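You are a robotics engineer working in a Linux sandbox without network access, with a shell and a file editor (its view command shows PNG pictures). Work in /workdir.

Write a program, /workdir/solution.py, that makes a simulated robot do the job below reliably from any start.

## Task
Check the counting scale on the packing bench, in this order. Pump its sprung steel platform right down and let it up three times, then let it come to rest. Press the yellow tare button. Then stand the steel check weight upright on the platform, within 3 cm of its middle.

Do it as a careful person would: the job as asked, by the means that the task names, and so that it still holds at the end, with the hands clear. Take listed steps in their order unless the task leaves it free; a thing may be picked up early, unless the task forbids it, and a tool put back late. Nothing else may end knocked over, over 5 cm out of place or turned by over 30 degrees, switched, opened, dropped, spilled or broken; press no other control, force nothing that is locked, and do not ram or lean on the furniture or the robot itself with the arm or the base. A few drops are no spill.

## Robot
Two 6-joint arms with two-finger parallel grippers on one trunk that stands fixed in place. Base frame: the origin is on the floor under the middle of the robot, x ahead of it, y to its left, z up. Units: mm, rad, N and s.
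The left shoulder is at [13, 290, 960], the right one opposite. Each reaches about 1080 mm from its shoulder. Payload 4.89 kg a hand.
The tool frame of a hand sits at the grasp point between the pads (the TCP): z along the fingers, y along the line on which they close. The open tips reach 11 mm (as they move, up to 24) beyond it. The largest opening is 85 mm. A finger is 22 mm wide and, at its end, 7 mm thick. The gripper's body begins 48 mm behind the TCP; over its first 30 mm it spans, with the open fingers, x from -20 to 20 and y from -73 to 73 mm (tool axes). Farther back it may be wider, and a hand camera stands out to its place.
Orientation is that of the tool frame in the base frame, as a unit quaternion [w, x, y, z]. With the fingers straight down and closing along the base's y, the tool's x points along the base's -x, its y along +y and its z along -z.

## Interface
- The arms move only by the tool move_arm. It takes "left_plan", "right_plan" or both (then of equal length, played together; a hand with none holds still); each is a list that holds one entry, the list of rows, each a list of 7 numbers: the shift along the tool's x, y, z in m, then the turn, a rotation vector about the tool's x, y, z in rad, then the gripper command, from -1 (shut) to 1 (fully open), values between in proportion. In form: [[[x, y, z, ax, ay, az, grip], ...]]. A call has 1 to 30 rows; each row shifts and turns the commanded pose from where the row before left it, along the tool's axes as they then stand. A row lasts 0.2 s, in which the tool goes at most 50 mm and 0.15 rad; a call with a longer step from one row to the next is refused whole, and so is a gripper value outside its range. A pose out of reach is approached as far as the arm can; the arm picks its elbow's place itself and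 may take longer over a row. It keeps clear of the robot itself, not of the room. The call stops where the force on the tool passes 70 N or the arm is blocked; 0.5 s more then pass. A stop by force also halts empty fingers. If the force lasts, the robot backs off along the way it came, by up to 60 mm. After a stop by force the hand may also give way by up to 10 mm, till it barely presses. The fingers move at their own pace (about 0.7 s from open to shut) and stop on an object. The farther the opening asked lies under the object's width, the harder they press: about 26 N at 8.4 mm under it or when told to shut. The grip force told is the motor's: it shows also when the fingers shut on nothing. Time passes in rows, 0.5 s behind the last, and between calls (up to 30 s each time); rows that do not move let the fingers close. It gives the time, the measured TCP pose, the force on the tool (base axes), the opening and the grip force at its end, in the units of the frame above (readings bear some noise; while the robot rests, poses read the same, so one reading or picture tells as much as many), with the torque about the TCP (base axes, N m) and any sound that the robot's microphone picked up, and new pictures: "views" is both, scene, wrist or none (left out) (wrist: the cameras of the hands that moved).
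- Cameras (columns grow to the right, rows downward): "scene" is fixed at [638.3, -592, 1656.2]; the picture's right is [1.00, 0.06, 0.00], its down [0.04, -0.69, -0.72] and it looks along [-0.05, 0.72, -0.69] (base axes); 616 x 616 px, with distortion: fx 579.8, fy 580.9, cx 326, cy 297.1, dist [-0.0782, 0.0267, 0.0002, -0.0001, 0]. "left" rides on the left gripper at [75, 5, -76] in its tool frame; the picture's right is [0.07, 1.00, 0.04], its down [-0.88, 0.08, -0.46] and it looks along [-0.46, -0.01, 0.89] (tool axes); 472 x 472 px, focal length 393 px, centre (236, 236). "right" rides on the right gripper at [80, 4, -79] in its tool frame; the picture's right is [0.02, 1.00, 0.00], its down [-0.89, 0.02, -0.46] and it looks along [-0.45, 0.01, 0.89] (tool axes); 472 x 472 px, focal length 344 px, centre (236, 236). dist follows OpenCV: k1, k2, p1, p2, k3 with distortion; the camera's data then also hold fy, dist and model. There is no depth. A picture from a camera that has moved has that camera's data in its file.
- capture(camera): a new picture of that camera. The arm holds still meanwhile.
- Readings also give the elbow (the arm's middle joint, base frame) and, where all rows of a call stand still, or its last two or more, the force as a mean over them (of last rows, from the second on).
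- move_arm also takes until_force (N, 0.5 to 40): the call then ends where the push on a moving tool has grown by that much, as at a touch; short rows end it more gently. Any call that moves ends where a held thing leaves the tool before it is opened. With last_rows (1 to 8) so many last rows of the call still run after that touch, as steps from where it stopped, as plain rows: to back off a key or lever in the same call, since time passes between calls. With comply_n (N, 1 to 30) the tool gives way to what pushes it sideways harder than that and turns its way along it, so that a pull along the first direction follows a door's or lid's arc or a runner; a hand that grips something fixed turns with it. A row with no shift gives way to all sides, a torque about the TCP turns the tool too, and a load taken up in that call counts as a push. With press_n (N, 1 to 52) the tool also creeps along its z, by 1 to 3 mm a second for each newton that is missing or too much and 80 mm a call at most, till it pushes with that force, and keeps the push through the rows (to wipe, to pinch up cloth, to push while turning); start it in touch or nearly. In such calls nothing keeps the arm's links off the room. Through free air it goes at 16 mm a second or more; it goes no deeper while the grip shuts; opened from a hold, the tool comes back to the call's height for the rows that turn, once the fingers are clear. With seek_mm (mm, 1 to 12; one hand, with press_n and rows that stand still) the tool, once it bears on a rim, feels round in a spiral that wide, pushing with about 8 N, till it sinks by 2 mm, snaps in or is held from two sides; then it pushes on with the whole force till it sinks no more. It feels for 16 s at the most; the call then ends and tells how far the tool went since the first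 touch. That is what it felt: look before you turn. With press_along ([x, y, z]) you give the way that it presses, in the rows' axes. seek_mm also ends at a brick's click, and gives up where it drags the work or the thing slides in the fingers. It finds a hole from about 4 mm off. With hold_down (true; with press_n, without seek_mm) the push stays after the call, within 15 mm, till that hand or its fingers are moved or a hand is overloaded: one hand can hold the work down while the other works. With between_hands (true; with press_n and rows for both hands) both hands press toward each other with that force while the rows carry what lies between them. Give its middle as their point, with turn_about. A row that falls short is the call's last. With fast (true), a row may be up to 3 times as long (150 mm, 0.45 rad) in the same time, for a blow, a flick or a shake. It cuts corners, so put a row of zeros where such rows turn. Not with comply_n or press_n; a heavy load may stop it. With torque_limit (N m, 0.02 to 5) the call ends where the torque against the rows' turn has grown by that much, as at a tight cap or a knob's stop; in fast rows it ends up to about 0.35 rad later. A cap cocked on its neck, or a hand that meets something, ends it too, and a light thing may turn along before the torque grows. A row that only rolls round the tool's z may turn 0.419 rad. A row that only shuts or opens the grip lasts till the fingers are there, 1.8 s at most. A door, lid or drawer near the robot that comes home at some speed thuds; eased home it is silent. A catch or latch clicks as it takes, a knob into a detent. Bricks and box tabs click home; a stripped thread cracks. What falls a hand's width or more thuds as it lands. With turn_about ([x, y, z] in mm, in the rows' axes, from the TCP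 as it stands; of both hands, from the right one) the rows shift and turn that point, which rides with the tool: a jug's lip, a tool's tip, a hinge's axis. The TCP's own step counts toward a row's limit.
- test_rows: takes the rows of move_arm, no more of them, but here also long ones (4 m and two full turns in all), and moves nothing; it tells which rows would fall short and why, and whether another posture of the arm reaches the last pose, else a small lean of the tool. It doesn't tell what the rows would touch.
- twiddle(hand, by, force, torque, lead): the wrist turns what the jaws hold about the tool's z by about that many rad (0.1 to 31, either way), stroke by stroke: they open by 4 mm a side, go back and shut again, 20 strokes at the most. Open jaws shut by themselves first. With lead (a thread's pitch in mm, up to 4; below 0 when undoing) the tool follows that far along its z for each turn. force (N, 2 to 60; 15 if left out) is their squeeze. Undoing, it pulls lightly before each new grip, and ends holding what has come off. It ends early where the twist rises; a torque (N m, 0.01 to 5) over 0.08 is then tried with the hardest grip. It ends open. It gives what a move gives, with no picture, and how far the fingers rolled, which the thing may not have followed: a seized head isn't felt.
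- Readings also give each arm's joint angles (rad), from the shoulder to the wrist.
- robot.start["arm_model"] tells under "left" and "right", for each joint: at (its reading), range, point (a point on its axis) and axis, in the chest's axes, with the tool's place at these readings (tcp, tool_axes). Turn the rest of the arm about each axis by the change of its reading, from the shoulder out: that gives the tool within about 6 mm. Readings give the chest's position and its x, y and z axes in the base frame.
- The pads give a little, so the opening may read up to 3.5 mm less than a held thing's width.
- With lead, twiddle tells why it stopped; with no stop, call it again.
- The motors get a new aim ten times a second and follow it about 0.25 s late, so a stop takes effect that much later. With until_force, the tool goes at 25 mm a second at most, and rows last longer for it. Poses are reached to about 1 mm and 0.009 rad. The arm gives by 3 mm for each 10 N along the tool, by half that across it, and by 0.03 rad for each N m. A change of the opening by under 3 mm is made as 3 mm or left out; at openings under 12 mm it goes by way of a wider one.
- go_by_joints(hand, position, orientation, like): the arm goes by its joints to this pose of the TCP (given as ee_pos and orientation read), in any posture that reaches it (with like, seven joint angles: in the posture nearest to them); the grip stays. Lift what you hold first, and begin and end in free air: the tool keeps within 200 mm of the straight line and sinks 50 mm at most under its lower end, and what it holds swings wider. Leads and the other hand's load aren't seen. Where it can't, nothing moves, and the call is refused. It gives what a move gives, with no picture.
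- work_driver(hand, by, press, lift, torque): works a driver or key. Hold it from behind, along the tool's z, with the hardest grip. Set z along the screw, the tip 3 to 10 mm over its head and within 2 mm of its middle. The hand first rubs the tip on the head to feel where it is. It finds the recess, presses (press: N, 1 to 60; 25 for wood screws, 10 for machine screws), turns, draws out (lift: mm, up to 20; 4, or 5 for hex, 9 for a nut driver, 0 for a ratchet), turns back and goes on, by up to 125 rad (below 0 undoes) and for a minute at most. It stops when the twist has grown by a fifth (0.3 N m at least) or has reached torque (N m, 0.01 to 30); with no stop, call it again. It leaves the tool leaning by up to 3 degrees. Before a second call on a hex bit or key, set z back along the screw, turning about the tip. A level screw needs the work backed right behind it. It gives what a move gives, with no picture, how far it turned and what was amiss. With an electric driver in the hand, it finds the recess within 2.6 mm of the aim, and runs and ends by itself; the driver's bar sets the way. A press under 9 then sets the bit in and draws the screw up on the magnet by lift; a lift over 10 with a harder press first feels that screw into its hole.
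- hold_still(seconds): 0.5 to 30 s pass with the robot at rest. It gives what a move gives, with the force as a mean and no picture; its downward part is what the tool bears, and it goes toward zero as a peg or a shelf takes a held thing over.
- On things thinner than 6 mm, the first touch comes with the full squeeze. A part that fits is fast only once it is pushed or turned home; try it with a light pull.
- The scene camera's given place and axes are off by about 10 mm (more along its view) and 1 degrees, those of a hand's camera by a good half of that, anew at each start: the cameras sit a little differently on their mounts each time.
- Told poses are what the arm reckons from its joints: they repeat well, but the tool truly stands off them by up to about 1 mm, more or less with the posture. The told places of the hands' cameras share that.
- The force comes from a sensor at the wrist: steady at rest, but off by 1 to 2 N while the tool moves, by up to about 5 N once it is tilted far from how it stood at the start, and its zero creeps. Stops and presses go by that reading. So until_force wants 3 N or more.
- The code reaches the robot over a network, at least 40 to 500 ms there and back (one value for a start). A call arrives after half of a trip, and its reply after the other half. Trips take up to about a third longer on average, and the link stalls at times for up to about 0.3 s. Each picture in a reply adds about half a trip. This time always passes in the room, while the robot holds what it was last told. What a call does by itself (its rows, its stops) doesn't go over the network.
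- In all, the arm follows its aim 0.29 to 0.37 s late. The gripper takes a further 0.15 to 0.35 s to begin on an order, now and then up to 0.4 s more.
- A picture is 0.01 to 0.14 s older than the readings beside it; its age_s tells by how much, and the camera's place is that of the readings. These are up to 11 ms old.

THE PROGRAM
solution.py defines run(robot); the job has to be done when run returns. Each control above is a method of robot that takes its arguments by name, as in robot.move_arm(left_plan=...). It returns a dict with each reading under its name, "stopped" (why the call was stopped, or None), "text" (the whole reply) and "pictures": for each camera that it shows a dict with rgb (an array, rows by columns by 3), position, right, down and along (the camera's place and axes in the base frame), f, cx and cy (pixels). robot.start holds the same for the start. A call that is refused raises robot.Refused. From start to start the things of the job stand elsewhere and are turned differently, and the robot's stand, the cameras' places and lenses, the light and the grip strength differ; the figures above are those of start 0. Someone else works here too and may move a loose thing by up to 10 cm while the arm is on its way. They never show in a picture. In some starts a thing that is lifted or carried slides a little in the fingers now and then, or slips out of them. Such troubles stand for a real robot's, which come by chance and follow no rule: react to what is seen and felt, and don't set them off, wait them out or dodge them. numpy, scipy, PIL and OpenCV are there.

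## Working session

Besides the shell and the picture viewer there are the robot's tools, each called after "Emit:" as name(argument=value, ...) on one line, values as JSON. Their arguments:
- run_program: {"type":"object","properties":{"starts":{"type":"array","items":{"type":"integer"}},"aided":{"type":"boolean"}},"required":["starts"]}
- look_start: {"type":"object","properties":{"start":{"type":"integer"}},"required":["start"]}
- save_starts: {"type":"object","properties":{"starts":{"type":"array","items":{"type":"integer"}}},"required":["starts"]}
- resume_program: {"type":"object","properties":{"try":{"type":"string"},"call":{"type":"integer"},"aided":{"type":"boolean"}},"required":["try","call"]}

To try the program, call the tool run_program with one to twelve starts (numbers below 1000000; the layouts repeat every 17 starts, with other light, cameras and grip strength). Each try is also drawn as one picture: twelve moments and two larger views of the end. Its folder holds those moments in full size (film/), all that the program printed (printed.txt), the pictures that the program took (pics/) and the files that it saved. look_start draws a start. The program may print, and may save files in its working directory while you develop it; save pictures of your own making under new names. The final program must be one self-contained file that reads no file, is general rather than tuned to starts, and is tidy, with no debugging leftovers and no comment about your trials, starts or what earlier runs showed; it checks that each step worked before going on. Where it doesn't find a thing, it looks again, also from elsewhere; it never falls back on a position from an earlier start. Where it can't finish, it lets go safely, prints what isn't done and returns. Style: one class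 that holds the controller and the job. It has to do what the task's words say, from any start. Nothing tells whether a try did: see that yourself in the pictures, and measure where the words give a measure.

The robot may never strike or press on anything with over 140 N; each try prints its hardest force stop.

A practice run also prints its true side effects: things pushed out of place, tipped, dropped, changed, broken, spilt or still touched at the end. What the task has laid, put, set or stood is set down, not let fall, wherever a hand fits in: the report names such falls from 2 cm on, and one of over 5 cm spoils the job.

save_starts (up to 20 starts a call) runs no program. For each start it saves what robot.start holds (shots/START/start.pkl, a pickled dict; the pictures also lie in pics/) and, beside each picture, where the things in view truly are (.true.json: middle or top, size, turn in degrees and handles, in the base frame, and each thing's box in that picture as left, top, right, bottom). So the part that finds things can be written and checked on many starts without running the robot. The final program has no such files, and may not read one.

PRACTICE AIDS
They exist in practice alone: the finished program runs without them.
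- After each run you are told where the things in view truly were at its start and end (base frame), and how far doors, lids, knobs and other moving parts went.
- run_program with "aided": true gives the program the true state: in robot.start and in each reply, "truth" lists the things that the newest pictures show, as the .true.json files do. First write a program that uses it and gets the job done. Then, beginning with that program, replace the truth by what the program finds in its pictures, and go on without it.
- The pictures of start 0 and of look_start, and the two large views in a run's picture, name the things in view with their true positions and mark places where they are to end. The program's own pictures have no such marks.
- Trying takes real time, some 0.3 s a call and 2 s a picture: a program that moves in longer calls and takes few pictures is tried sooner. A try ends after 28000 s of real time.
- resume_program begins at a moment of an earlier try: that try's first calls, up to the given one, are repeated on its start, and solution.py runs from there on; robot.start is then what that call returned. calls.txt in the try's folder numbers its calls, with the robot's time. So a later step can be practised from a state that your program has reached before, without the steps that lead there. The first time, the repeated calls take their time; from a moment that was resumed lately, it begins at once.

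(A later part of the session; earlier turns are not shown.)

Emit:
run_program(starts=[22,30,31,34,35,36,37,38,39,43])

```text
start 22: the program ran to its end; ended at 126 s after 67 calls; force stops 0; side effects: none; picture: runs/012_start22/film.png
truly, at the start (base frame, mm): counting scale platform middle [729.0, 277.0, 953.0], slid to 0.0 (shut -2.0, open 14.0); counting scale tare button middle [671.0, 85.0, 939.0], slid to -0.0 (shut 0.0, open 5.0); five hundred gram check weight middle [983.0, -344.0, 903.0], turned -103.0 degrees; counting scale pan top [729.0, 277.0, 957.0], turned -44.0 degrees
truly, at the end (base frame, mm): counting scale platform middle [729.0, 277.0, 951.0], slid to 2.0 (shut -2.0, open 14.0); counting scale tare button middle [671.0, 85.0, 939.0], slid to -0.0 (shut 0.0, open 5.0); five hundred gram check weight middle [728.0, 276.0, 981.0], turned -56.0 degrees; counting scale pan top [729.0, 277.0, 955.0], turned -44.0 degrees; pens drawer middle [700.0, 145.0, 749.0], slid to 0.0 (shut 0.0, open 408.0); finished sensor middle [892.0, -20.0, 914.0], turned -72.0 degrees; finished sensor middle [1025.0, 112.0, 914.0], turned -69.0 degrees
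truly, parts that move: counting scale platform slides from -2 (shut) to 14 (open) mm: 0 at the start, 0 to 14 on the way, 2 at the end; counting scale tare button slides from 0 (shut) to 5 (open) mm: -0 at the start, -0 to 5 on the way, -0 at the end; pens drawer slides from 0 (shut) to 408 (open) mm: 0 at the start, 0 to 0 on the way, 0 at the end; blisters drawer slides from 0 (shut) to 408 (open) mm: 0 at the start, 0 to 0 on the way, 0 at the end; blister sealer ram slides from 0 (shut) to 55 (open) mm: 0 at the start, 0 to 0 on the way, 0 at the end; blister sealer heat switch turns from 0 (shut) to 90 (open) degrees: 0 at the start, 0 to 0 on the way, 0 at the end
DBG scale [729.85 277.36 957.55   5.52] 3
DBG 0.80@613,-273;DBG 0.82@612,-273;DBG 0.83@613,-272;DBG 0.70@612,-272;DBG grip 41.6 24.4 102.6
DBG set 3.1 40.9;DBG 0.92@-0,-1;Done: the platform is pumped, the scale is tared and the weight stands on it.

start 30: the program ran to its end; ended at 135 s after 59 calls; force stops 0; side effects: none; picture: runs/012_start30/film.png
truly, at the start (base frame, mm): counting scale platform middle [752.0, 188.0, 960.0], slid to 0.0 (shut -2.0, open 14.0); counting scale tare button middle [674.0, 2.0, 946.0], slid to -0.0 (shut 0.0, open 5.0); five hundred gram check weight middle [926.0, -400.0, 910.0], turned 160.0 degrees; counting scale pan top [752.0, 188.0, 964.0], turned -49.0 degrees
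truly, at the end (base frame, mm): counting scale platform middle [752.0, 188.0, 960.0], slid to 0.0 (shut -2.0, open 14.0); counting scale tare button middle [674.0, 2.0, 946.0], slid to -0.0 (shut 0.0, open 5.0); five hundred gram check weight middle [906.0, -333.0, 910.0], turned 163.0 degrees; counting scale pan top [752.0, 188.0, 964.0], turned -49.0 degrees; blister sealer ram middle [1056.0, -289.0, 1097.0], slid to 0.0 (shut 0.0, open 55.0); finished sensor middle [832.0, -281.0, 921.0], turned -25.0 degrees; finished sensor middle [901.0, -146.0, 921.0], turned -68.0 degrees; blister sealer heat switch middle [1197.0, -425.0, 934.0], turned to 0.0 degrees (shut 0.0, open 90.0); blister pack middle [1130.0, -557.0, 894.0], turned -48.0 degrees; blister sealer lever middle [1125.0, -309.0, 1395.0], turned to -0.0 degrees (shut 0.0, open 80.0); finished sensor middle [1032.0, -73.0, 921.0], turned -40.0 degrees
truly, parts that move: counting scale platform slides from -2 (shut) to 14 (open) mm: 0 at the start, 0 to 14 on the way, 0 at the end; counting scale tare button slides from 0 (shut) to 5 (open) mm: -0 at the start, -0 to 5 on the way, -0 at the end; pens drawer slides from 0 (shut) to 408 (open) mm: 0 at the start, 0 to 0 on the way, 0 at the end; blisters drawer slides from 0 (shut) to 408 (open) mm: 0 at the start, 0 to 0 on the way, 0 at the end; blister sealer ram slides from 0 (shut) to 55 (open) mm: 0 at the start, 0 to 0 on the way, 0 at the end; blister sealer lever turns from 0 (shut) to 80 (open) degrees: -0 at the start, -0 to -0 on the way, -0 at the end; blister sealer heat switch turns from 0 (shut) to 90 (open) degrees: 0 at the start, 0 to 0 on the way, 0 at the end
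DBG scale [752.82 186.14 962.79   5.42] 3
DBG 0.89@559,-251;DBG 0.89@560,-251;DBG 0.30@651,-167;DBG 0.39@505,-231;  DBG travel [[552.0, -267.0], [552.0, -267.0], [159.0, -404.0], [159.0, -404.0]] [0.25 0.9  3.14] -7
  DBG travel [[552.0, -267.0], [552.0, -267.0], [334.0, -445.0], [334.0, -445.0]] [0.25 0.9  3.14] -7
  DBG travel [[552.0, -267.0], [552.0, -267.0], [540.0, -415.0], [540.0, -415.0]] [0.25 0.9  3.14] -7
  DBG travel [[552.0, -267.0], [552.0, -267.0], [145.0, -322.0], [231.0, -141.0]] [0.25 0.9  3.14] -7
DBG grasp False;DBG grasp False;DBG grasp False;  DBG travel [[552.0, -267.0], [552.0, -267.0], [159.0, -404.0], [159.0, -404.0]] [0.25 0.9  3.14] -7
  DBG travel [[552.0, -267.0], [552.0, -267.0], [334.0, -445.0], [334.0, -445.0]] [0.25 0.9  3.14] -7
  DBG travel [[552.0, -267.0], [552.0, -267.0], [540.0, -415.0], [540.0, -415.0]] [0.25 0.9  3.14] -7
  DBG travel [[552.0, -267.0], [552.0, -267.0], [145.0, -322.0], [231.0, -141.0]] [0.25 0.9  3.14] -7
  DBG travel [[552.0, -267.0], [552.0, -267.0], [-136.0, -442.0], [-136.0, -442.0]] [0.25 0.9  3.14] -7
  DBG travel [[552.0, -267.0], [477.0, -333.0], [-103.0, -96.0], [-103.0, -96.0]] [0.25 0.9  3.14] -7
  DBG travel [[552.0, -267.0], [552.0, -267.0], [33.0, -244.0], [79.0, -49.0]] [0.25 0.9  3.14] -7
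  DBG travel [[552.0, -267.0], [552.0, -267.0], [236.0, -240.0], [333.0, -66.0]] [0.25 0.9  3.14] -25
  DBG travel [[552.0, -267.0], [552.0, -267.0], [268.0, -316.0], [268.0, -316.0]] [0.25 0.9  3.14] -7
DBG grasp False;DBG grasp False;DBG grasp False;Stopped, as the weight wasn't found standing within reach. Not done: standing the weight on the platform.

start 31: the program ran to its end; ended at 134 s after 68 calls; force stops 0; side effects: none; picture: runs/012_start31/film.png
truly, at the start (base frame, mm): counting scale platform middle [661.0, 273.0, 958.0], slid to 0.0 (shut -2.0, open 14.0); counting scale tare button middle [620.0, 76.0, 944.0], slid to -0.0 (shut 0.0, open 5.0); five hundred gram check weight middle [1018.0, -313.0, 908.0], turned 123.0 degrees; counting scale pan top [661.0, 273.0, 962.0], turned -38.0 degrees
truly, at the end (base frame, mm): counting scale platform middle [661.0, 273.0, 956.0], slid to 2.0 (shut -2.0, open 14.0); counting scale tare button middle [620.0, 76.0, 944.0], slid to -0.0 (shut 0.0, open 5.0); five hundred gram check weight middle [660.0, 272.0, 986.0], turned 164.0 degrees; counting scale pan top [661.0, 273.0, 960.0], turned -38.0 degrees; pens drawer middle [644.0, 138.0, 754.0], slid to 0.0 (shut 0.0, open 408.0); finished sensor middle [856.0, -3.0, 919.0], turned -30.0 degrees; finished sensor middle [961.0, 108.0, 919.0], turned -68.0 degrees
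truly, parts that move: counting scale platform slides from -2 (shut) to 14 (open) mm: 0 at the start, 0 to 14 on the way, 2 at the end; counting scale tare button slides from 0 (shut) to 5 (open) mm: -0 at the start, -0 to 5 on the way, -0 at the end; pens drawer slides from 0 (shut) to 408 (open) mm: 0 at the start, 0 to 0 on the way, 0 at the end; blisters drawer slides from 0 (shut) to 408 (open) mm: 0 at the start, 0 to 0 on the way, 0 at the end; blister sealer ram slides from 0 (shut) to 55 (open) mm: 0 at the start, 0 to 0 on the way, 0 at the end; blister sealer heat switch turns from 0 (shut) to 90 (open) degrees: 0 at the start, 0 to 0 on the way, 0 at the end; blister sealer lever turns from 0 (shut) to 80 (open) degrees: -0 at the start, -0 to -0 on the way, -0 at the end
DBG scale [659.56 271.93 961.27   5.62] 3
DBG 0.80@645,-240;DBG 0.83@644,-241;DBG 0.88@644,-240;DBG 0.72@644,-240;DBG grip 40.9 33.5 107.0
DBG set -2.2 40.9;DBG 0.88@1,1;Done: the platform is pumped, the scale is tared and the weight stands on it.

start 34: the program ran to its end; ended at 127 s after 67 calls; force stops 0; side effects: none; picture: runs/012_start34/film.png
truly, at the start (base frame, mm): counting scale platform middle [736.0, 252.0, 956.0], slid to 0.0 (shut -2.0, open 14.0); counting scale tare button middle [690.0, 56.0, 942.0], slid to -0.0 (shut 0.0, open 5.0); five hundred gram check weight middle [857.0, -161.0, 906.0], turned 136.0 degrees; counting scale pan top [736.0, 252.0, 960.0], turned -40.0 degrees
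truly, at the end (base frame, mm): counting scale platform middle [736.0, 252.0, 954.0], slid to 2.0 (shut -2.0, open 14.0); counting scale tare button middle [690.0, 56.0, 942.0], slid to -0.0 (shut 0.0, open 5.0); five hundred gram check weight middle [738.0, 253.0, 984.0], turned 164.0 degrees; counting scale pan top [736.0, 252.0, 958.0], turned -40.0 degrees; finished sensor middle [938.0, 74.0, 917.0], turned -3.0 degrees; finished sensor middle [834.0, 7.0, 917.0], turned -78.0 degrees; finished sensor middle [1012.0, 221.0, 917.0], turned -16.0 degrees; pens drawer middle [716.0, 118.0, 752.0], slid to 0.0 (shut 0.0, open 408.0)
truly, parts that move: counting scale platform slides from -2 (shut) to 14 (open) mm: 0 at the start, 0 to 14 on the way, 2 at the end; counting scale tare button slides from 0 (shut) to 5 (open) mm: -0 at the start, -0 to 5 on the way, -0 at the end; pens drawer slides from 0 (shut) to 408 (open) mm: 0 at the start, 0 to 0 on the way, 0 at the end; blisters drawer slides from 0 (shut) to 408 (open) mm: 0 at the start, 0 to 0 on the way, 0 at the end; blister sealer ram slides from 0 (shut) to 55 (open) mm: 0 at the start, 0 to 0 on the way, 0 at the end; blister sealer lever turns from 0 (shut) to 80 (open) degrees: -0 at the start, -0 to -0 on the way, -0 at the end
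DBG scale [736.53 251.43 960.35   5.59] 3
DBG 0.76@356,-239;DBG 0.79@356,-239;DBG 0.84@356,-239;DBG 0.71@357,-239;DBG grip 42.0 40.3 104.5
DBG set -1.0 42.0;DBG 0.82@0,3;Done: the platform is pumped, the scale is tared and the weight stands on it.

start 35: the program ran to its end; ended at 140 s after 67 calls; force stops 0; side effects: none; picture: runs/012_start35/film.png
truly, at the start (base frame, mm): counting scale platform middle [736.0, 240.0, 947.0], slid to 0.0 (shut -2.0, open 14.0); counting scale tare button middle [680.0, 46.0, 933.0], slid to -0.0 (shut 0.0, open 5.0); five hundred gram check weight middle [930.0, -341.0, 898.0], turned -40.0 degrees; counting scale pan top [736.0, 240.0, 951.0], turned -43.0 degrees
truly, at the end (base frame, mm): counting scale platform middle [736.0, 240.0, 945.0], slid to 2.0 (shut -2.0, open 14.0); counting scale tare button middle [680.0, 46.0, 933.0], slid to -0.0 (shut 0.0, open 5.0); five hundred gram check weight middle [736.0, 241.0, 976.0], turned 2.0 degrees; counting scale pan top [736.0, 240.0, 949.0], turned -43.0 degrees; pens drawer middle [709.0, 107.0, 743.0], slid to 0.0 (shut 0.0, open 408.0); finished sensor middle [876.0, -80.0, 908.0], turned 13.0 degrees; finished sensor middle [1051.0, 17.0, 908.0], turned -99.0 degrees
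truly, parts that move: counting scale platform slides from -2 (shut) to 14 (open) mm: 0 at the start, 0 to 14 on the way, 2 at the end; counting scale tare button slides from 0 (shut) to 5 (open) mm: -0 at the start, -0 to 5 on the way, -0 at the end; pens drawer slides from 0 (shut) to 408 (open) mm: 0 at the start, 0 to 0 on the way, 0 at the end; blisters drawer slides from 0 (shut) to 408 (open) mm: 0 at the start, 0 to 0 on the way, 0 at the end; blister sealer ram slides from 0 (shut) to 55 (open) mm: 0 at the start, 0 to 0 on the way, 0 at the end; blister sealer lever turns from 0 (shut) to 80 (open) degrees: -0 at the start, -0 to -0 on the way, -0 at the end; blister sealer heat switch turns from 0 (shut) to 90 (open) degrees: 0 at the start, 0 to 0 on the way, 0 at the end
DBG scale [734.09 239.83 951.7    5.54] 3
DBG 0.75@535,-298;DBG 0.75@534,-298;DBG 0.77@535,-298;DBG 0.73@536,-296;DBG grip 41.0 28.6 113.9
DBG set 2.6 40.7;DBG 0.87@0,3;Done: the platform is pumped, the scale is tared and the weight stands on it.

start 36: the program ran to its end; ended at 137 s after 66 calls; force stops 0; side effects: none; picture: runs/012_start36/film.png
truly, at the start (base frame, mm): counting scale platform middle [734.0, 210.0, 957.0], slid to 0.0 (shut -2.0, open 14.0); counting scale tare button middle [673.0, 18.0, 943.0], slid to -0.0 (shut 0.0, open 5.0); five hundred gram check weight middle [999.0, -66.0, 907.0], turned 159.0 degrees; counting scale pan top [734.0, 210.0, 961.0], turned -44.0 degrees
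truly, at the end (base frame, mm): counting scale platform middle [734.0, 210.0, 955.0], slid to 2.0 (shut -2.0, open 14.0); counting scale tare button middle [673.0, 18.0, 943.0], slid to -0.0 (shut 0.0, open 5.0); five hundred gram check weight middle [735.0, 210.0, 985.0], turned 180.0 degrees; counting scale pan top [734.0, 210.0, 959.0], turned -44.0 degrees; finished sensor middle [766.0, -35.0, 918.0], turned 7.0 degrees; finished sensor middle [949.0, 80.0, 918.0], turned -80.0 degrees; finished sensor middle [891.0, -32.0, 918.0], turned -36.0 degrees; pens drawer middle [703.0, 78.0, 753.0], slid to 0.0 (shut 0.0, open 408.0)
truly, parts that move: counting scale platform slides from -2 (shut) to 14 (open) mm: 0 at the start, 0 to 14 on the way, 2 at the end; counting scale tare button slides from 0 (shut) to 5 (open) mm: -0 at the start, -0 to 5 on the way, -0 at the end; pens drawer slides from 0 (shut) to 408 (open) mm: 0 at the start, 0 to 0 on the way, 0 at the end; blisters drawer slides from 0 (shut) to 408 (open) mm: 0 at the start, 0 to 0 on the way, 0 at the end; blister sealer ram slides from 0 (shut) to 55 (open) mm: 0 at the start, 0 to 0 on the way, 0 at the end; blister sealer lever turns from 0 (shut) to 80 (open) degrees: -0 at the start, -0 to -0 on the way, -0 at the end; blister sealer heat switch turns from 0 (shut) to 90 (open) degrees: 0 at the start, 0 to 0 on the way, 0 at the end
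DBG scale [733.62 209.45 961.37   5.51] 3
DBG grasp (0.8, 0.85, 2);DBG 0.82@382,-12;DBG grasp (0.7, 0.75, 0);DBG 0.87@383,-12;DBG 0.92@383,-12;DBG 0.88@383,-11;DBG grip 40.9 27.1 115.1
DBG set 2.0 40.9;DBG 0.73@0,1;Done: the platform is pumped, the scale is tared and the weight stands on it.

start 37: the program ran to its end; ended at 120 s after 66 calls; force stops 0; side effects: none; picture: runs/012_start37/film.png
truly, at the start (base frame, mm): counting scale platform middle [743.0, 236.0, 957.0], slid to 0.0 (shut -2.0, open 14.0); counting scale tare button middle [682.0, 44.0, 944.0], slid to -0.0 (shut 0.0, open 5.0); five hundred gram check weight middle [978.0, -52.0, 908.0], turned 31.0 degrees; counting scale pan top [743.0, 236.0, 961.0], turned -44.0 degrees
truly, at the end (base frame, mm): counting scale platform middle [743.0, 236.0, 956.0], slid to 2.0 (shut -2.0, open 14.0); counting scale tare button middle [682.0, 44.0, 944.0], slid to -0.0 (shut 0.0, open 5.0); five hundred gram check weight middle [742.0, 236.0, 986.0], turned 53.0 degrees; counting scale pan top [743.0, 236.0, 960.0], turned -44.0 degrees; finished sensor middle [870.0, 35.0, 918.0], turned -68.0 degrees; finished sensor middle [1005.0, 170.0, 918.0], turned -2.0 degrees; pens drawer middle [713.0, 104.0, 754.0], slid to 0.0 (shut 0.0, open 408.0); finished sensor middle [842.0, -106.0, 918.0], turned -83.0 degrees
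truly, parts that move: counting scale platform slides from -2 (shut) to 14 (open) mm: 0 at the start, 0 to 14 on the way, 2 at the end; counting scale tare button slides from 0 (shut) to 5 (open) mm: -0 at the start, -0 to 5 on the way, -0 at the end; pens drawer slides from 0 (shut) to 408 (open) mm: 0 at the start, 0 to 0 on the way, 0 at the end; blisters drawer slides from 0 (shut) to 408 (open) mm: 0 at the start, 0 to 0 on the way, 0 at the end; blister sealer ram slides from 0 (shut) to 55 (open) mm: 0 at the start, 0 to 0 on the way, 0 at the end; blister sealer lever turns from 0 (shut) to 80 (open) degrees: -0 at the start, -0 to -0 on the way, -0 at the end
DBG scale [742.73 236.06 960.93   5.51] 3
DBG 0.92@368,-41;DBG 0.93@369,-41;DBG 0.88@369,-41;DBG 0.82@369,-41;DBG grip 41.6 37.4 102.2
DBG set -1.7 41.6;DBG 0.91@-2,0;Done: the platform is pumped, the scale is tared and the weight stands on it.

start 38: the program ran to its end; ended at 129 s after 67 calls; force stops 0; side effects: none; picture: runs/012_start38/film.png
truly, at the start (base frame, mm): counting scale platform middle [688.0, 202.0, 947.0], slid to 0.0 (shut -2.0, open 14.0); counting scale tare button middle [630.0, 10.0, 933.0], slid to -0.0 (shut 0.0, open 5.0); five hundred gram check weight middle [752.0, -202.0, 897.0], turned 122.0 degrees; counting scale pan top [688.0, 202.0, 951.0], turned -43.0 degrees; finished sensor middle [661.0, -95.0, 908.0], turned -70.0 degrees
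truly, at the end (base frame, mm): counting scale platform middle [688.0, 202.0, 945.0], slid to 2.0 (shut -2.0, open 14.0); counting scale tare button middle [630.0, 10.0, 933.0], slid to -0.0 (shut 0.0, open 5.0); five hundred gram check weight middle [689.0, 202.0, 975.0], turned 151.0 degrees; counting scale pan top [688.0, 202.0, 949.0], turned -43.0 degrees; finished sensor middle [880.0, 106.0, 908.0], turned -69.0 degrees; finished sensor middle [763.0, -44.0, 908.0], turned -11.0 degrees; finished sensor middle [661.0, -95.0, 908.0], turned -70.0 degrees; pens drawer middle [659.0, 70.0, 743.0], slid to 0.0 (shut 0.0, open 408.0)
truly, parts that move: counting scale platform slides from -2 (shut) to 14 (open) mm: 0 at the start, 0 to 14 on the way, 2 at the end; counting scale tare button slides from 0 (shut) to 5 (open) mm: -0 at the start, -0 to 5 on the way, -0 at the end; pens drawer slides from 0 (shut) to 408 (open) mm: 0 at the start, 0 to 0 on the way, 0 at the end; blisters drawer slides from 0 (shut) to 408 (open) mm: 0 at the start, 0 to 0 on the way, 0 at the end; blister sealer ram slides from 0 (shut) to 55 (open) mm: 0 at the start, 0 to 0 on the way, 0 at the end; blister sealer lever turns from 0 (shut) to 80 (open) degrees: -0 at the start, -0 to -0 on the way, -0 at the end
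DBG scale [688.68 201.5  950.86   5.52] 3
DBG 0.87@325,-250;DBG 0.83@324,-250;DBG 0.83@324,-250;DBG 0.74@324,-250;DBG grip 42.1 36.4 105.8
DBG set -1.4 42.1;DBG 0.89@1,2;Done: the platform is pumped, the scale is tared and the weight stands on it.

start 39: the program ran to its end; ended at 128 s after 67 calls; force stops 0; side effects: none; picture: runs/012_start39/film.png
truly, at the start (base frame, mm): counting scale platform middle [729.0, 277.0, 953.0], slid to 0.0 (shut -2.0, open 14.0); counting scale tare button middle [671.0, 85.0, 939.0], slid to -0.0 (shut 0.0, open 5.0); five hundred gram check weight middle [983.0, -344.0, 903.0], turned -103.0 degrees; counting scale pan top [729.0, 277.0, 957.0], turned -44.0 degrees
truly, at the end (base frame, mm): counting scale platform middle [729.0, 277.0, 951.0], slid to 2.0 (shut -2.0, open 14.0); counting scale tare button middle [671.0, 85.0, 939.0], slid to -0.0 (shut 0.0, open 5.0); five hundred gram check weight middle [728.0, 276.0, 981.0], turned -62.0 degrees; counting scale pan top [729.0, 277.0, 955.0], turned -44.0 degrees; pens drawer middle [700.0, 145.0, 749.0], slid to 0.0 (shut 0.0, open 408.0); finished sensor middle [892.0, -20.0, 914.0], turned -72.0 degrees; finished sensor middle [1025.0, 112.0, 914.0], turned -69.0 degrees; finished sensor middle [799.0, -127.0, 914.0], turned -11.0 degrees
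truly, parts that move: counting scale platform slides from -2 (shut) to 14 (open) mm: 0 at the start, 0 to 14 on the way, 2 at the end; counting scale tare button slides from 0 (shut) to 5 (open) mm: -0 at the start, -0 to 5 on the way, -0 at the end; pens drawer slides from 0 (shut) to 408 (open) mm: 0 at the start, 0 to 0 on the way, 0 at the end; blisters drawer slides from 0 (shut) to 408 (open) mm: 0 at the start, 0 to 0 on the way, 0 at the end; blister sealer ram slides from 0 (shut) to 55 (open) mm: 0 at the start, 0 to 0 on the way, 0 at the end; blister sealer heat switch turns from 0 (shut) to 90 (open) degrees: 0 at the start, 0 to 0 on the way, 0 at the end; blister sealer lever turns from 0 (shut) to 80 (open) degrees: -0 at the start, -0 to -0 on the way, -0 at the end
DBG scale [729.23 275.94 956.89   5.52] 3
DBG 0.86@613,-272;DBG 0.82@612,-271;DBG 0.81@613,-271;DBG 0.63@614,-271;DBG grip 41.5 35.1 105.7
DBG set -0.9 41.5;DBG 0.90@-1,-0;Done: the platform is pumped, the scale is tared and the weight stands on it.

start 43: the program ran to its end; ended at 153 s after 67 calls; force stops 0; side effects: none; picture: runs/012_start43/film.png
truly, at the start (base frame, mm): counting scale platform middle [722.0, -301.0, 960.0], slid to 0.0 (shut -2.0, open 14.0); counting scale tare button middle [553.0, -410.0, 946.0], slid to -0.0 (shut 0.0, open 5.0); five hundred gram check weight middle [907.0, -693.0, 911.0], turned 49.0 degrees; counting scale pan top [722.0, -301.0, 964.0], turned -84.0 degrees; finished sensor middle [595.0, -585.0, 921.0], turned -71.0 degrees
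truly, at the end (base frame, mm): counting scale platform middle [722.0, -301.0, 958.0], slid to 2.0 (shut -2.0, open 14.0); five hundred gram check weight middle [722.0, -300.0, 989.0], turned 92.0 degrees; counting scale pan top [722.0, -301.0, 962.0], turned -84.0 degrees; finished sensor middle [779.0, -519.0, 921.0], turned -83.0 degrees; finished sensor middle [925.0, -495.0, 921.0], turned -60.0 degrees; pens drawer middle [614.0, -383.0, 756.0], slid to 0.0 (shut 0.0, open 408.0); finished sensor middle [595.0, -585.0, 921.0], turned -71.0 degrees
truly, parts that move: counting scale platform slides from -2 (shut) to 14 (open) mm: 0 at the start, 0 to 14 on the way, 2 at the end; counting scale tare button slides from 0 (shut) to 5 (open) mm: -0 at the start, -0 to 5 on the way, -0 at the end; pens drawer slides from 0 (shut) to 408 (open) mm: 0 at the start, 0 to 0 on the way, 0 at the end; blisters drawer slides from 0 (shut) to 408 (open) mm: 0 at the start, 0 to 0 on the way, 0 at the end; blister sealer ram slides from 0 (shut) to 55 (open) mm: 0 at the start, 0 to 0 on the way, 0 at the end; blister sealer lever turns from 0 (shut) to 80 (open) degrees: -0 at the start, -0 to -0 on the way, -0 at the end; blister sealer heat switch turns from 0 (shut) to 90 (open) degrees: 0 at the start, 0 to 0 on the way, 0 at the end
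DBG scale [ 722.57 -301.09  964.55    4.82] 3
DBG grasp (-1.2, 0.85, -3);DBG 0.86@410,143;DBG grasp (-1.2, 0.75, -6);DBG 0.87@411,142;DBG 0.86@410,142;DBG 0.63@411,142;DBG grip 41.5 26.9 129.3
DBG set -1.0 41.5;DBG 0.82@-0,-0;Done: the platform is pumped, the scale is tared and the weight stands on it.
```

```bash
cd /workdir && wc -l solution.py && sed -n 1,420p solution.py
```

```text
874 solution.py
"""Checks the counting scale: pumps its platform, tares it and stands the check weight on it.

Lengths are in mm. The scale's frame has its origin on top of the platform's middle, with x to the
right of someone who reads the display, y away from them and z up; the scale's pose is (x, y, z, yaw).
A pose of the hand is (x, y, z, swing, tilt, roll) in the base frame: the fingers are tilted outward
from straight down, swung to the left of the arm's plane, and rolled (pi: the camera is on top).
"""
from itertools import product

import cv2
import numpy as np
from scipy import ndimage
from scipy.optimize import least_squares
from scipy.spatial.transform import Rotation

UP = np.array([0.0, 0.0, 1.0])

# The scale, in its own frame. Rectangles are (x0, x1, y0, y1).
PAN = (-123.0, 123.0, -123.0, 123.0)
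PAN_TRAVEL = 14.0
LOADED_PAN = -2.0
BODY = (-130.0, 130.0, -210.0, 130.0)
DECK = -21.0
DISPLAY = (-100.0, 40.0, -190.0, -150.0)
BUTTON = np.array([90.0, -180.0, -13.0])
BUTTON_RADIUS = 11.0
BUTTON_TRAVEL = 5.0
BENCH = -80.0

# The weight: (radius, height) of its two upper edges.
RIM = (20.3, 41.5)
KNOB = (12.0, 53.0)

# The part of the bench that is mapped, and the points on it that the hand's camera looks at.
MAP = (-400.0, 1001.0, -500.0, 400.0)
CELL = 3.0
SURVEY = ((250, -140), (500, -220), (740, -220), (300, 130))
WIDER_SURVEY = ((-200, -170), (-150, 180), (90, 230), (420, 200), (380, -60))

# The arm and the hand.
UPPER_ARM, FOREARM, WRIST_LINK, HAND_LENGTH = 425.0, 392.0, 100.0, 242.0
REACH = 800.0
FINGERS_DOWN = np.diag([-1.0, 1.0, -1.0])
FULL_GAP, GRASP_GAP = 85.0, 64.0
GRASP_HEIGHT = 27.0
HOVER = 115.0
MOUNT_SPREAD = {"scene": (7, 7, 10, 0.012, 0.012, 0.012), "hand": (4, 4, 4, 0.007, 0.007, 0.007)}

# Spheres (x, y, z, radius) in the tool frame that enclose the hand when it is opened for the weight.
HAND_SPHERES = np.array(
    [(x, side * y, z, radius) for side in (-1, 1) for x, y, z, radius in (
        (-6, 35, 13, 6), (6, 35, 13, 6), (-5, 37, -2, 8), (5, 37, -2, 8),
        (0, 42, -22, 15), (0, 44, -48, 19), (0, 35, -75, 25))]
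    + [(0, 0, -72, 25), (0, 0, -110, 42), (-42, 0, -106, 24), (50, 0, -110, 20), (80, 0, -92, 34),
       (0, 0, -150, 44), (0, 0, -195, 48), (0, 0, -242, 54), (0, 0, -270, 50)], float)


# ---------------------------------------------------------------- frames and cameras

def turn(angle):
    """Rotation about the vertical."""
    c, s = np.cos(angle), np.sin(angle)
    return np.array([[c, -s, 0.0], [s, c, 0.0], [0.0, 0.0, 1.0]])


def from_scale(scale, points):
    return np.asarray(points, float) @ turn(scale[3]).T + scale[:3]


def to_scale(scale, points):
    return (np.asarray(points, float) - scale[:3]) @ turn(scale[3])


def lattice(x0, x1, y0, y1, z, step):
    x, y = np.meshgrid(np.linspace(x0, x1, round((x1 - x0) / step) + 1),
                       np.linspace(y0, y1, round((y1 - y0) / step) + 1))
    return np.stack([x, y, np.full_like(x, z)], -1)


def square(middle, half):
    return middle[0] - half, middle[0] + half, middle[1] - half, middle[1] + half


def inside(points, rectangle, margin=0.0):
    x0, x1, y0, y1 = rectangle
    x, y = points[..., 0], points[..., 1]
    return (x0 - margin < x) & (x < x1 + margin) & (y0 - margin < y) & (y < y1 + margin)


def apart(points, point):
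    """Distance as seen from above."""
    return np.linalg.norm(np.asarray(points)[..., :2] - point[:2], axis=-1)


def make_view(camera, picture):
    """A camera's data, with its picture as logarithmic lightness, yellowness and redness."""
    red, green, blue = cv2.split(np.log(cv2.GaussianBlur(picture["rgb"].astype(np.float32), (0, 0), 0.8) + 12.0))
    return {
        "camera": camera,
        "position": np.array(picture["position"], float),
        "axes": np.column_stack([picture[axis] for axis in ("right", "down", "along")]),
        "focal": np.array([picture["f"], picture.get("fy", picture["f"])]),
        "centre": np.array([picture["cx"], picture["cy"]]) - 0.5,
        "dist": np.array(picture.get("dist", np.zeros(5)), float),
        "image": cv2.merge([(red + green + blue) / 3, (red + green) / 2 - blue, red - green]),
    }


def remounted(view, error):
    """The view with its camera shifted and turned by the error of its mount."""
    axes = view["axes"]
    return dict(view, position=view["position"] + axes @ error[:3],
                axes=axes @ Rotation.from_rotvec(error[3:]).as_matrix())


def project(view, points):
    local = (points - view["position"]) @ view["axes"]
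    depth = np.maximum(local[..., 2], 1e-3)
    x, y = np.clip(local[..., 0] / depth, -2, 2), np.clip(local[..., 1] / depth, -2, 2)
    k1, k2, p1, p2, k3 = view["dist"]
    r2 = np.minimum(x * x + y * y, 1.0)
    gain = 1 + r2 * (k1 + r2 * (k2 + r2 * k3))
    bent = np.stack([x * gain + 2 * p1 * x * y + p2 * (r2 + 2 * x * x),
                     y * gain + 2 * p2 * x * y + p1 * (r2 + 2 * y * y)], -1)
    return bent * view["focal"] + view["centre"]


def sight_line(view, pixel):
    (fx, fy), (cx, cy) = view["focal"], view["centre"]
    matrix = np.array([[fx, 0, cx], [0, fy, cy], [0, 0, 1]])
    x, y = cv2.undistortPoints(np.array([[pixel]], float), matrix, view["dist"])[0, 0]
    return view["axes"] @ [x, y, 1.0]


def sample(view, pixels):
    """The colours at a 2-D array of pixel positions; NaN outside the picture."""
    return cv2.remap(view["image"], pixels.astype(np.float32), None, cv2.INTER_LINEAR,
                     borderMode=cv2.BORDER_CONSTANT, borderValue=[np.nan] * 4)


def colours_at(view, scale, points):
    return sample(view, project(view, from_scale(scale, points)))


# ---------------------------------------------------------------- seeing the scale

def yellow_spots(view, count=6):
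    """Pixels (with radii) of round spots that are yellower than all their surroundings."""
    yellow = view["image"][..., 1]
    best, size = np.zeros_like(yellow), np.zeros_like(yellow)
    for radius in (4.0, 5.5, 7.5, 10.0, 13.5, 18.0):
        reach = round(radius * 1.9)
        ring = cv2.circle(np.zeros((2 * reach + 1,) * 2, np.uint8), (reach, reach), reach, 1)
        around = cv2.dilate(cv2.GaussianBlur(yellow, (0, 0), radius / 3), ring)
        contrast = cv2.GaussianBlur(yellow, (0, 0), radius / 2) - around
        size[contrast > best] = radius
        best = np.maximum(best, contrast)
    spots = []
    while len(spots) < count and best.max() > 0.12:
        row, column = np.unravel_index(best.argmax(), best.shape)
        spots.append((np.array([column, row], float), size[row, column]))
        cv2.circle(best, (int(column), int(row)), int(3 * size[row, column]), 0, -1)
    return spots


def scale_template():
    """Points on the scale, with the lightness and the yellowness expected there (NaN: any)."""
    left, right, front, back = DISPLAY
    parts = [
        (lattice(left + 4, right - 4, front + 4, back - 4, DECK, 8), 1.0, 1.0),
        (lattice(left, right, front - 3, front - 3, DECK, 6), 0.0, np.nan),
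        (lattice(left, right, back + 3, back + 3, DECK, 6), 0.0, np.nan),
        (lattice(left, right + 20, front - 11, front - 11, DECK, 6), 0.0, 0.0),
        (lattice(left, right + 20, back + 10, back + 10, DECK, 6), 0.0, 0.0),
        (lattice(left - 12, left - 12, front, back, DECK, 4), 0.0, 0.0),
        (lattice(right + 10, right + 22, front, back, DECK, 6), 0.0, 0.0),
        (lattice(-110, 110, -115, 110, 0, 45), np.nan, 0.7),
    ]
    return (np.vstack([points.reshape(-1, 3) for points, _, _ in parts]),
            np.vstack([np.tile(look, (points.size // 3, 1)) for points, *look in parts]))


def correlation(samples, expected):
    """Correlation of each row of samples with the expected values; unseen points count against it."""
    samples, expected = samples[:, np.isfinite(expected)], expected[np.isfinite(expected)]
    seen = np.isfinite(samples)
    count = np.maximum(seen.sum(1, keepdims=True), 1)
    a, b = np.where(seen, samples, 0.0), seen * expected
    a = seen * (a - a.sum(1, keepdims=True) / count)
    b = seen * (b - b.sum(1, keepdims=True) / count)
    return (a * b).sum(1) / np.sqrt((a * a).sum(1) * (b * b).sum(1) + 1e-6) * seen.mean(1)


def guess_scale(view):
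    """The scale's rough pose, by the template's best match about any yellow spot, or None."""
    points, looks = scale_template()
    yaws = np.radians(np.arange(0.0, 360.0, 2.5))
    offsets = np.array([(points - BUTTON) @ turn(yaw).T for yaw in yaws])
    best, scale = 0.45, None
    for pixel, radius in yellow_spots(view):
        line = sight_line(view, pixel)
        for depth in view["focal"][0] * BUTTON_RADIUS / radius * np.geomspace(0.55, 1.7, 34):
            button = view["position"] + depth * line
            seen = sample(view, project(view, button + offsets))
            scores = (correlation(seen[..., 0], looks[:, 0]) + correlation(seen[..., 1], looks[:, 1])) / 2
            if scores.max() > best:
                best, yaw = scores.max(), yaws[scores.argmax()]
                scale = np.r_[button - turn(yaw) @ BUTTON, yaw]
    return scale


def scale_outline():
    """Points on the edges of the platform and of the display, and their outward normals."""
    points, normals = [], []
    for (x0, x1, y0, y1), z, step in ((PAN, 0.0, 10), (DISPLAY, DECK, 6)):
        for side, normal in (((x0, x0, y0 + step, y1 - step), (-1, 0, 0)),
                             ((x1, x1, y0 + step, y1 - step), (1, 0, 0)),
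                             ((x0 + step, x1 - step, y0, y0), (0, -1, 0)),
                             ((x0 + step, x1 - step, y1, y1), (0, 1, 0))):
            edge = lattice(*side, z, step).reshape(-1, 3)
            points += list(edge)
            normals += [normal] * len(edge)
    return np.array(points), np.array(normals, float)


def match_outline(view, scale, search):
    """Edge points, the pixels where they are seen within `search` mm, and the way across the edge."""
    points, normals = scale_outline()
    eye = to_scale(scale, view["position"])
    plain = (points[:, 2] == DECK) | (((eye - points) * normals).sum(1) < 0.15 * eye[2])
    points, normals = points[plain], normals[plain]
    steps = np.arange(-search - 1, search + 1.01, 0.25)
    pixels = project(view, from_scale(scale, points[:, None] + steps[:, None] * normals[:, None]))
    along = project(view, from_scale(scale, points + np.cross(UP, normals))) - project(view, from_scale(scale, points))
    along /= np.linalg.norm(along, axis=1, keepdims=True) + 1e-9
    profile = sum(sample(view, pixels + k * along[:, None]) for k in (-2, -1, 0, 1, 2)) / 5
    slope = cv2.blur(profile[:, 8:] - profile[:, :-8], (3, 1))
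    strength = np.where(points[:, 2:] == DECK, -slope[..., 0], np.linalg.norm(slope * [1, 2, 2], axis=2))
    rows, peak = np.arange(len(points)), np.nan_to_num(strength).argmax(1)
    good = np.isfinite(strength).all(1) & (strength[rows, peak] > 0.04) & (0 < peak) & (peak < strength.shape[1] - 1)
    return points[good], pixels[rows, peak + 4][good], (along[:, ::-1] * [1, -1])[good]


def outline_misfit(view, scale, matches):
    points, pixels, across = matches
    return ((project(view, from_scale(scale, points)) - pixels) * across).sum(1)


def adjust(sightings, scale, height=None):
    """The scale's pose and the cameras' mounting errors that best explain all (view, matches)."""
    cameras = sorted({view["camera"] for view, _ in sightings})
    spread = np.array([MOUNT_SPREAD["scene" if camera == "scene" else "hand"] for camera in cameras])

    def unpack(x):
        return x[:4], dict(zip(cameras, x[4:].reshape(-1, 6) * spread))

    def residuals(x):
        pose, errors = unpack(x)
        misfit = np.concatenate([outline_misfit(remounted(view, errors[view["camera"]]), pose, matches)
                                 for view, matches in sightings])
        robust = 0.5 * np.sign(misfit) * np.sqrt(np.log1p((misfit / 0.7) ** 2))
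        return np.r_[robust, x[4:], 0.0 if height is None else (pose[2] - height) / 0.3]

    return unpack(least_squares(residuals, np.r_[scale, np.zeros(spread.size)], x_scale="jac", max_nfev=40).x)


def sight_scale(view):
    """The scale's pose in this view and its matched edges, or None if it isn't plainly seen."""
    scale, fitted = guess_scale(view), view
    if scale is None:
        return None
    for search in (12, 8, 5, 3):
        matches = match_outline(fitted, scale, search)
        if len(matches[0]) < 40:
            return None
        scale, errors = adjust([(view, matches)], scale)
        fitted = remounted(view, errors[view["camera"]])
    return (scale, matches) if (np.abs(outline_misfit(fitted, scale, matches)) < 1.0).sum() >= 60 else None


def platform_is_up(view, scale):
    matches = match_outline(view, scale, 8)
    misfit = np.abs(outline_misfit(view, scale, matches))[matches[0][:, 2] == 0.0]
    if (misfit < 2.0).mean() < 0.85: print("  DBG up", len(misfit), (misfit < 2.0).sum(), np.median(misfit).round(2))
    return (misfit < 2.0).sum() >= max(15, len(misfit) / 2)


# ---------------------------------------------------------------- seeing the bench and the weight

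def tones(views, scale):
    """Colour of the bench round the scale and of the grey platform, as these views show them."""
    def colours(*patches):
        points = np.vstack([lattice(*patch, 10).reshape(-1, 3) for patch in patches])
        seen = np.hstack([colours_at(view, scale, points[None]) for view in views])[0]
        return seen[np.isfinite(seen[:, 0])]

    around = colours((-240, 300, -300, -250, BENCH), (-240, -190, -200, 100, BENCH), (190, 240, -200, 100, BENCH))
    bench = around[around[:, 1] >= np.median(around[:, 1])]
    return np.median(bench, axis=0), np.median(colours((-100, 100, -100, 100, 0)), axis=0)


def warmth(colours, bench, grey):
    """Hue along the way from grey (0) to the bench's colour (1), and its distance off that way."""
    axis = bench[1:] - grey[1:]
    chroma = (colours[..., 1:] - grey[1:]) / (axis @ axis)
    return chroma @ axis, np.abs(chroma @ [-axis[1], axis[0]])


def is_bench(colours, bench, grey):
    along, off = warmth(colours, bench, grey)
    return (0.67 < along) & (along < 1.6) & (off < 0.25) & (colours[..., 0] > bench[0] - 1.0)


def bare_bench(view, scale, tone):
    """The map's cells where this view shows the bench's top."""
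    return ndimage.binary_opening(is_bench(colours_at(view, scale, lattice(*MAP, BENCH, CELL)), *tone), np.ones((3, 3)))


def map_cells(points):
    """Rows and columns of the map's cells under these points."""
    x0, x1, y0, y1 = MAP
    return tuple(np.rint((np.clip(points[..., axis], low, high) - low) / CELL).astype(int)
                 for axis, low, high in ((1, y0, y1), (0, x0, x1)))


def distance_to(footprint):
    return CELL * cv2.distanceTransform(np.uint8(~footprint), cv2.DIST_L2, 5)


def carrying_ways(bare, start, goal, count=12):
    """Pairs of points to carry a load by, the first keeping it best over open bench and the platform."""
    cells = lattice(*MAP, 0.0, CELL)
    things = ~ndimage.binary_closing(bare, iterations=2) & ~inside(cells, BODY, 14) & (apart(cells, start) > 35)
    things |= apart(cells, BUTTON) < BUTTON_RADIUS
    rim = inside(cells, BODY) & ~inside(cells, PAN)
    risk = 0.1 + 4 * np.exp(-distance_to(things) / 15) + np.exp(-distance_to(rim) / 15)
    low, high = np.minimum(start, goal) - 150, np.maximum(start, goal) + 150
    points = np.vstack([start, goal, lattice(low[0], high[0], low[1], high[1], start[2], 30).reshape(-1, 3)])
    legs = np.array([risk[map_cells(np.linspace(point, points, 40))].mean(0) * apart(points, point) for point in points])
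    totals = legs[0][:, None] + legs + legs[1] + 3.0 * (legs > 0) + 3.0 * (legs[0] > 0)[:, None] + 3.0 * (legs[1] > 0)
    return [points[list(divmod(index, len(points)))] for index in np.argsort(totals, axis=None)[:count]]


def obstacles(bare, weight=None):
    """What stands on the bench, as layers of (height, distance from each map cell to the footprint).

    Whatever wasn't seen bare counts as taken: small patches by loose parts, large ones by a machine
    with a low rim and a tall middle.
    """
    cells = lattice(*MAP, 0.0, CELL)
    labels, _ = ndimage.label(bare)
    bare = bare & (np.bincount(labels.ravel())[labels] > bare.sum() / 20)
    left, front = np.percentile(cells[bare][:, :2], 0.3, axis=0)
    taken = ~bare & inside(cells, (left + 15, np.inf, front + 15, np.inf)) & ~inside(cells, BODY, 14)
    machine = ndimage.maximum_filter(ndimage.minimum_filter(taken, 61), 61)
    loose = taken & ~ndimage.maximum_filter(machine, 13)
    if weight is not None:
        taken &= apart(cells, weight) > 29
    layers = [(0.0, inside(cells, PAN, 2)), (DECK + 2, inside(cells, BODY)),
              (BUTTON[2] + 6, apart(cells, BUTTON) < BUTTON_RADIUS + 4),
              (BENCH + 30, taken), (BENCH + 78, taken & loose),
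              (BENCH + 700, ndimage.minimum_filter(machine, 31))]
    return [(top, distance_to(footprint)) for top, footprint in layers if footprint.any()]


def ring_kernel(radius, width, step):
    half = int((radius + 2.5 * width) / step) + 1
    x, y = np.meshgrid(*[np.arange(-half, half + 1) * step] * 2)
    ring = np.exp(-0.5 * ((np.hypot(x, y) - radius) / width) ** 2)
    return np.float32(ring / ring.sum()), np.float32(np.arctan2(y, x))


def edge_directions(colours, step, blur):
    """The edges of a top view as the cosine and sine of twice their normal's angle; zero where there is none."""
    colours = cv2.GaussianBlur(colours * np.float32([1, 2, 2]), (0, 0), max(0.3, blur / step / 2))
    dx, dy = (np.nan_to_num(cv2.Sobel(colours, -1, *order, scale=blur / step / 8)) for order in ((1, 0), (0, 1)))
    xx, yy, xy = (cv2.GaussianBlur(term.sum(2), (0, 0), max(0.3, 0.6 * blur / step))
                  for term in (dx * dx, dy * dy, dx * dy))
    energy = xx + yy + 0.02 ** 2
    return (xx - yy) / energy, 2 * xy / energy


def circle_response(colours, radius, step, blur):
    """For each cell of a top view, how fully the edges about it follow a circle: up to 1."""
    cosine, sine = edge_directions(colours, step, blur)
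    ring, angle = ring_kernel(radius, 0.7 * blur, step)
    response = cv2.filter2D(cosine, -1, ring * np.cos(2 * angle)) + cv2.filter2D(sine, -1, ring * np.sin(2 * angle))
    return response / np.maximum(cv2.filter2D(np.float32(np.isfinite(colours[..., 0])), -1, ring), 0.75)


def weight_scores(view, scale, tone, area, floor, step):
    """Places on the bench or the platform, and how much each looks like the foot of the upright weight."""
    places = lattice(*area, floor, step)
    distance = np.linalg.norm(from_scale(scale, places.mean((0, 1))) - view["position"])
    blur = max(1.0, step, distance / view["focal"][0])
    rim, knob = (colours_at(view, scale, places + height * UP) for _, height in (RIM, KNOB))
    scores = 0.6 * circle_response(rim, RIM[0], step, blur) + 0.4 * circle_response(knob, KNOB[0], step, blur)
    if floor > DECK:
        return places, scores * inside(places, PAN)
    bench_around = cv2.filter2D(np.float32(is_bench(rim, *tone)), -1, ring_kernel(28, 2, step)[0])
    blue_within = cv2.filter2D(np.float32(warmth(rim, *tone)[0] < -1.0), -1, ring_kernel(12, 6, step)[0])
    return places, scores * (bench_around > 0.15) * (blue_within < 0.3) * ~inside(places, BODY, 8)


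def spot_weights(view, scale, tone, area):
    """The likeliest (score, place) of the upright weight within the area, the best first."""
    found = []
    for floor in (BENCH, LOADED_PAN):
        places, scores = weight_scores(view, scale, tone, area, floor, 1.5)
        for _ in range(3):
            if scores.max() < 0.3:
                break
            rough = places.reshape(-1, 3)[scores.argmax()]
            scores[apart(places, rough) < 35] = 0.0
            near, fine = weight_scores(view, scale, tone, square(rough, 40), floor, 0.5)
            fine[apart(near, rough) > 5] = 0.0
            found.append((fine.max(), near.reshape(-1, 3)[fine.argmax()]))
    return sorted(found, key=lambda entry: -entry[0])
```

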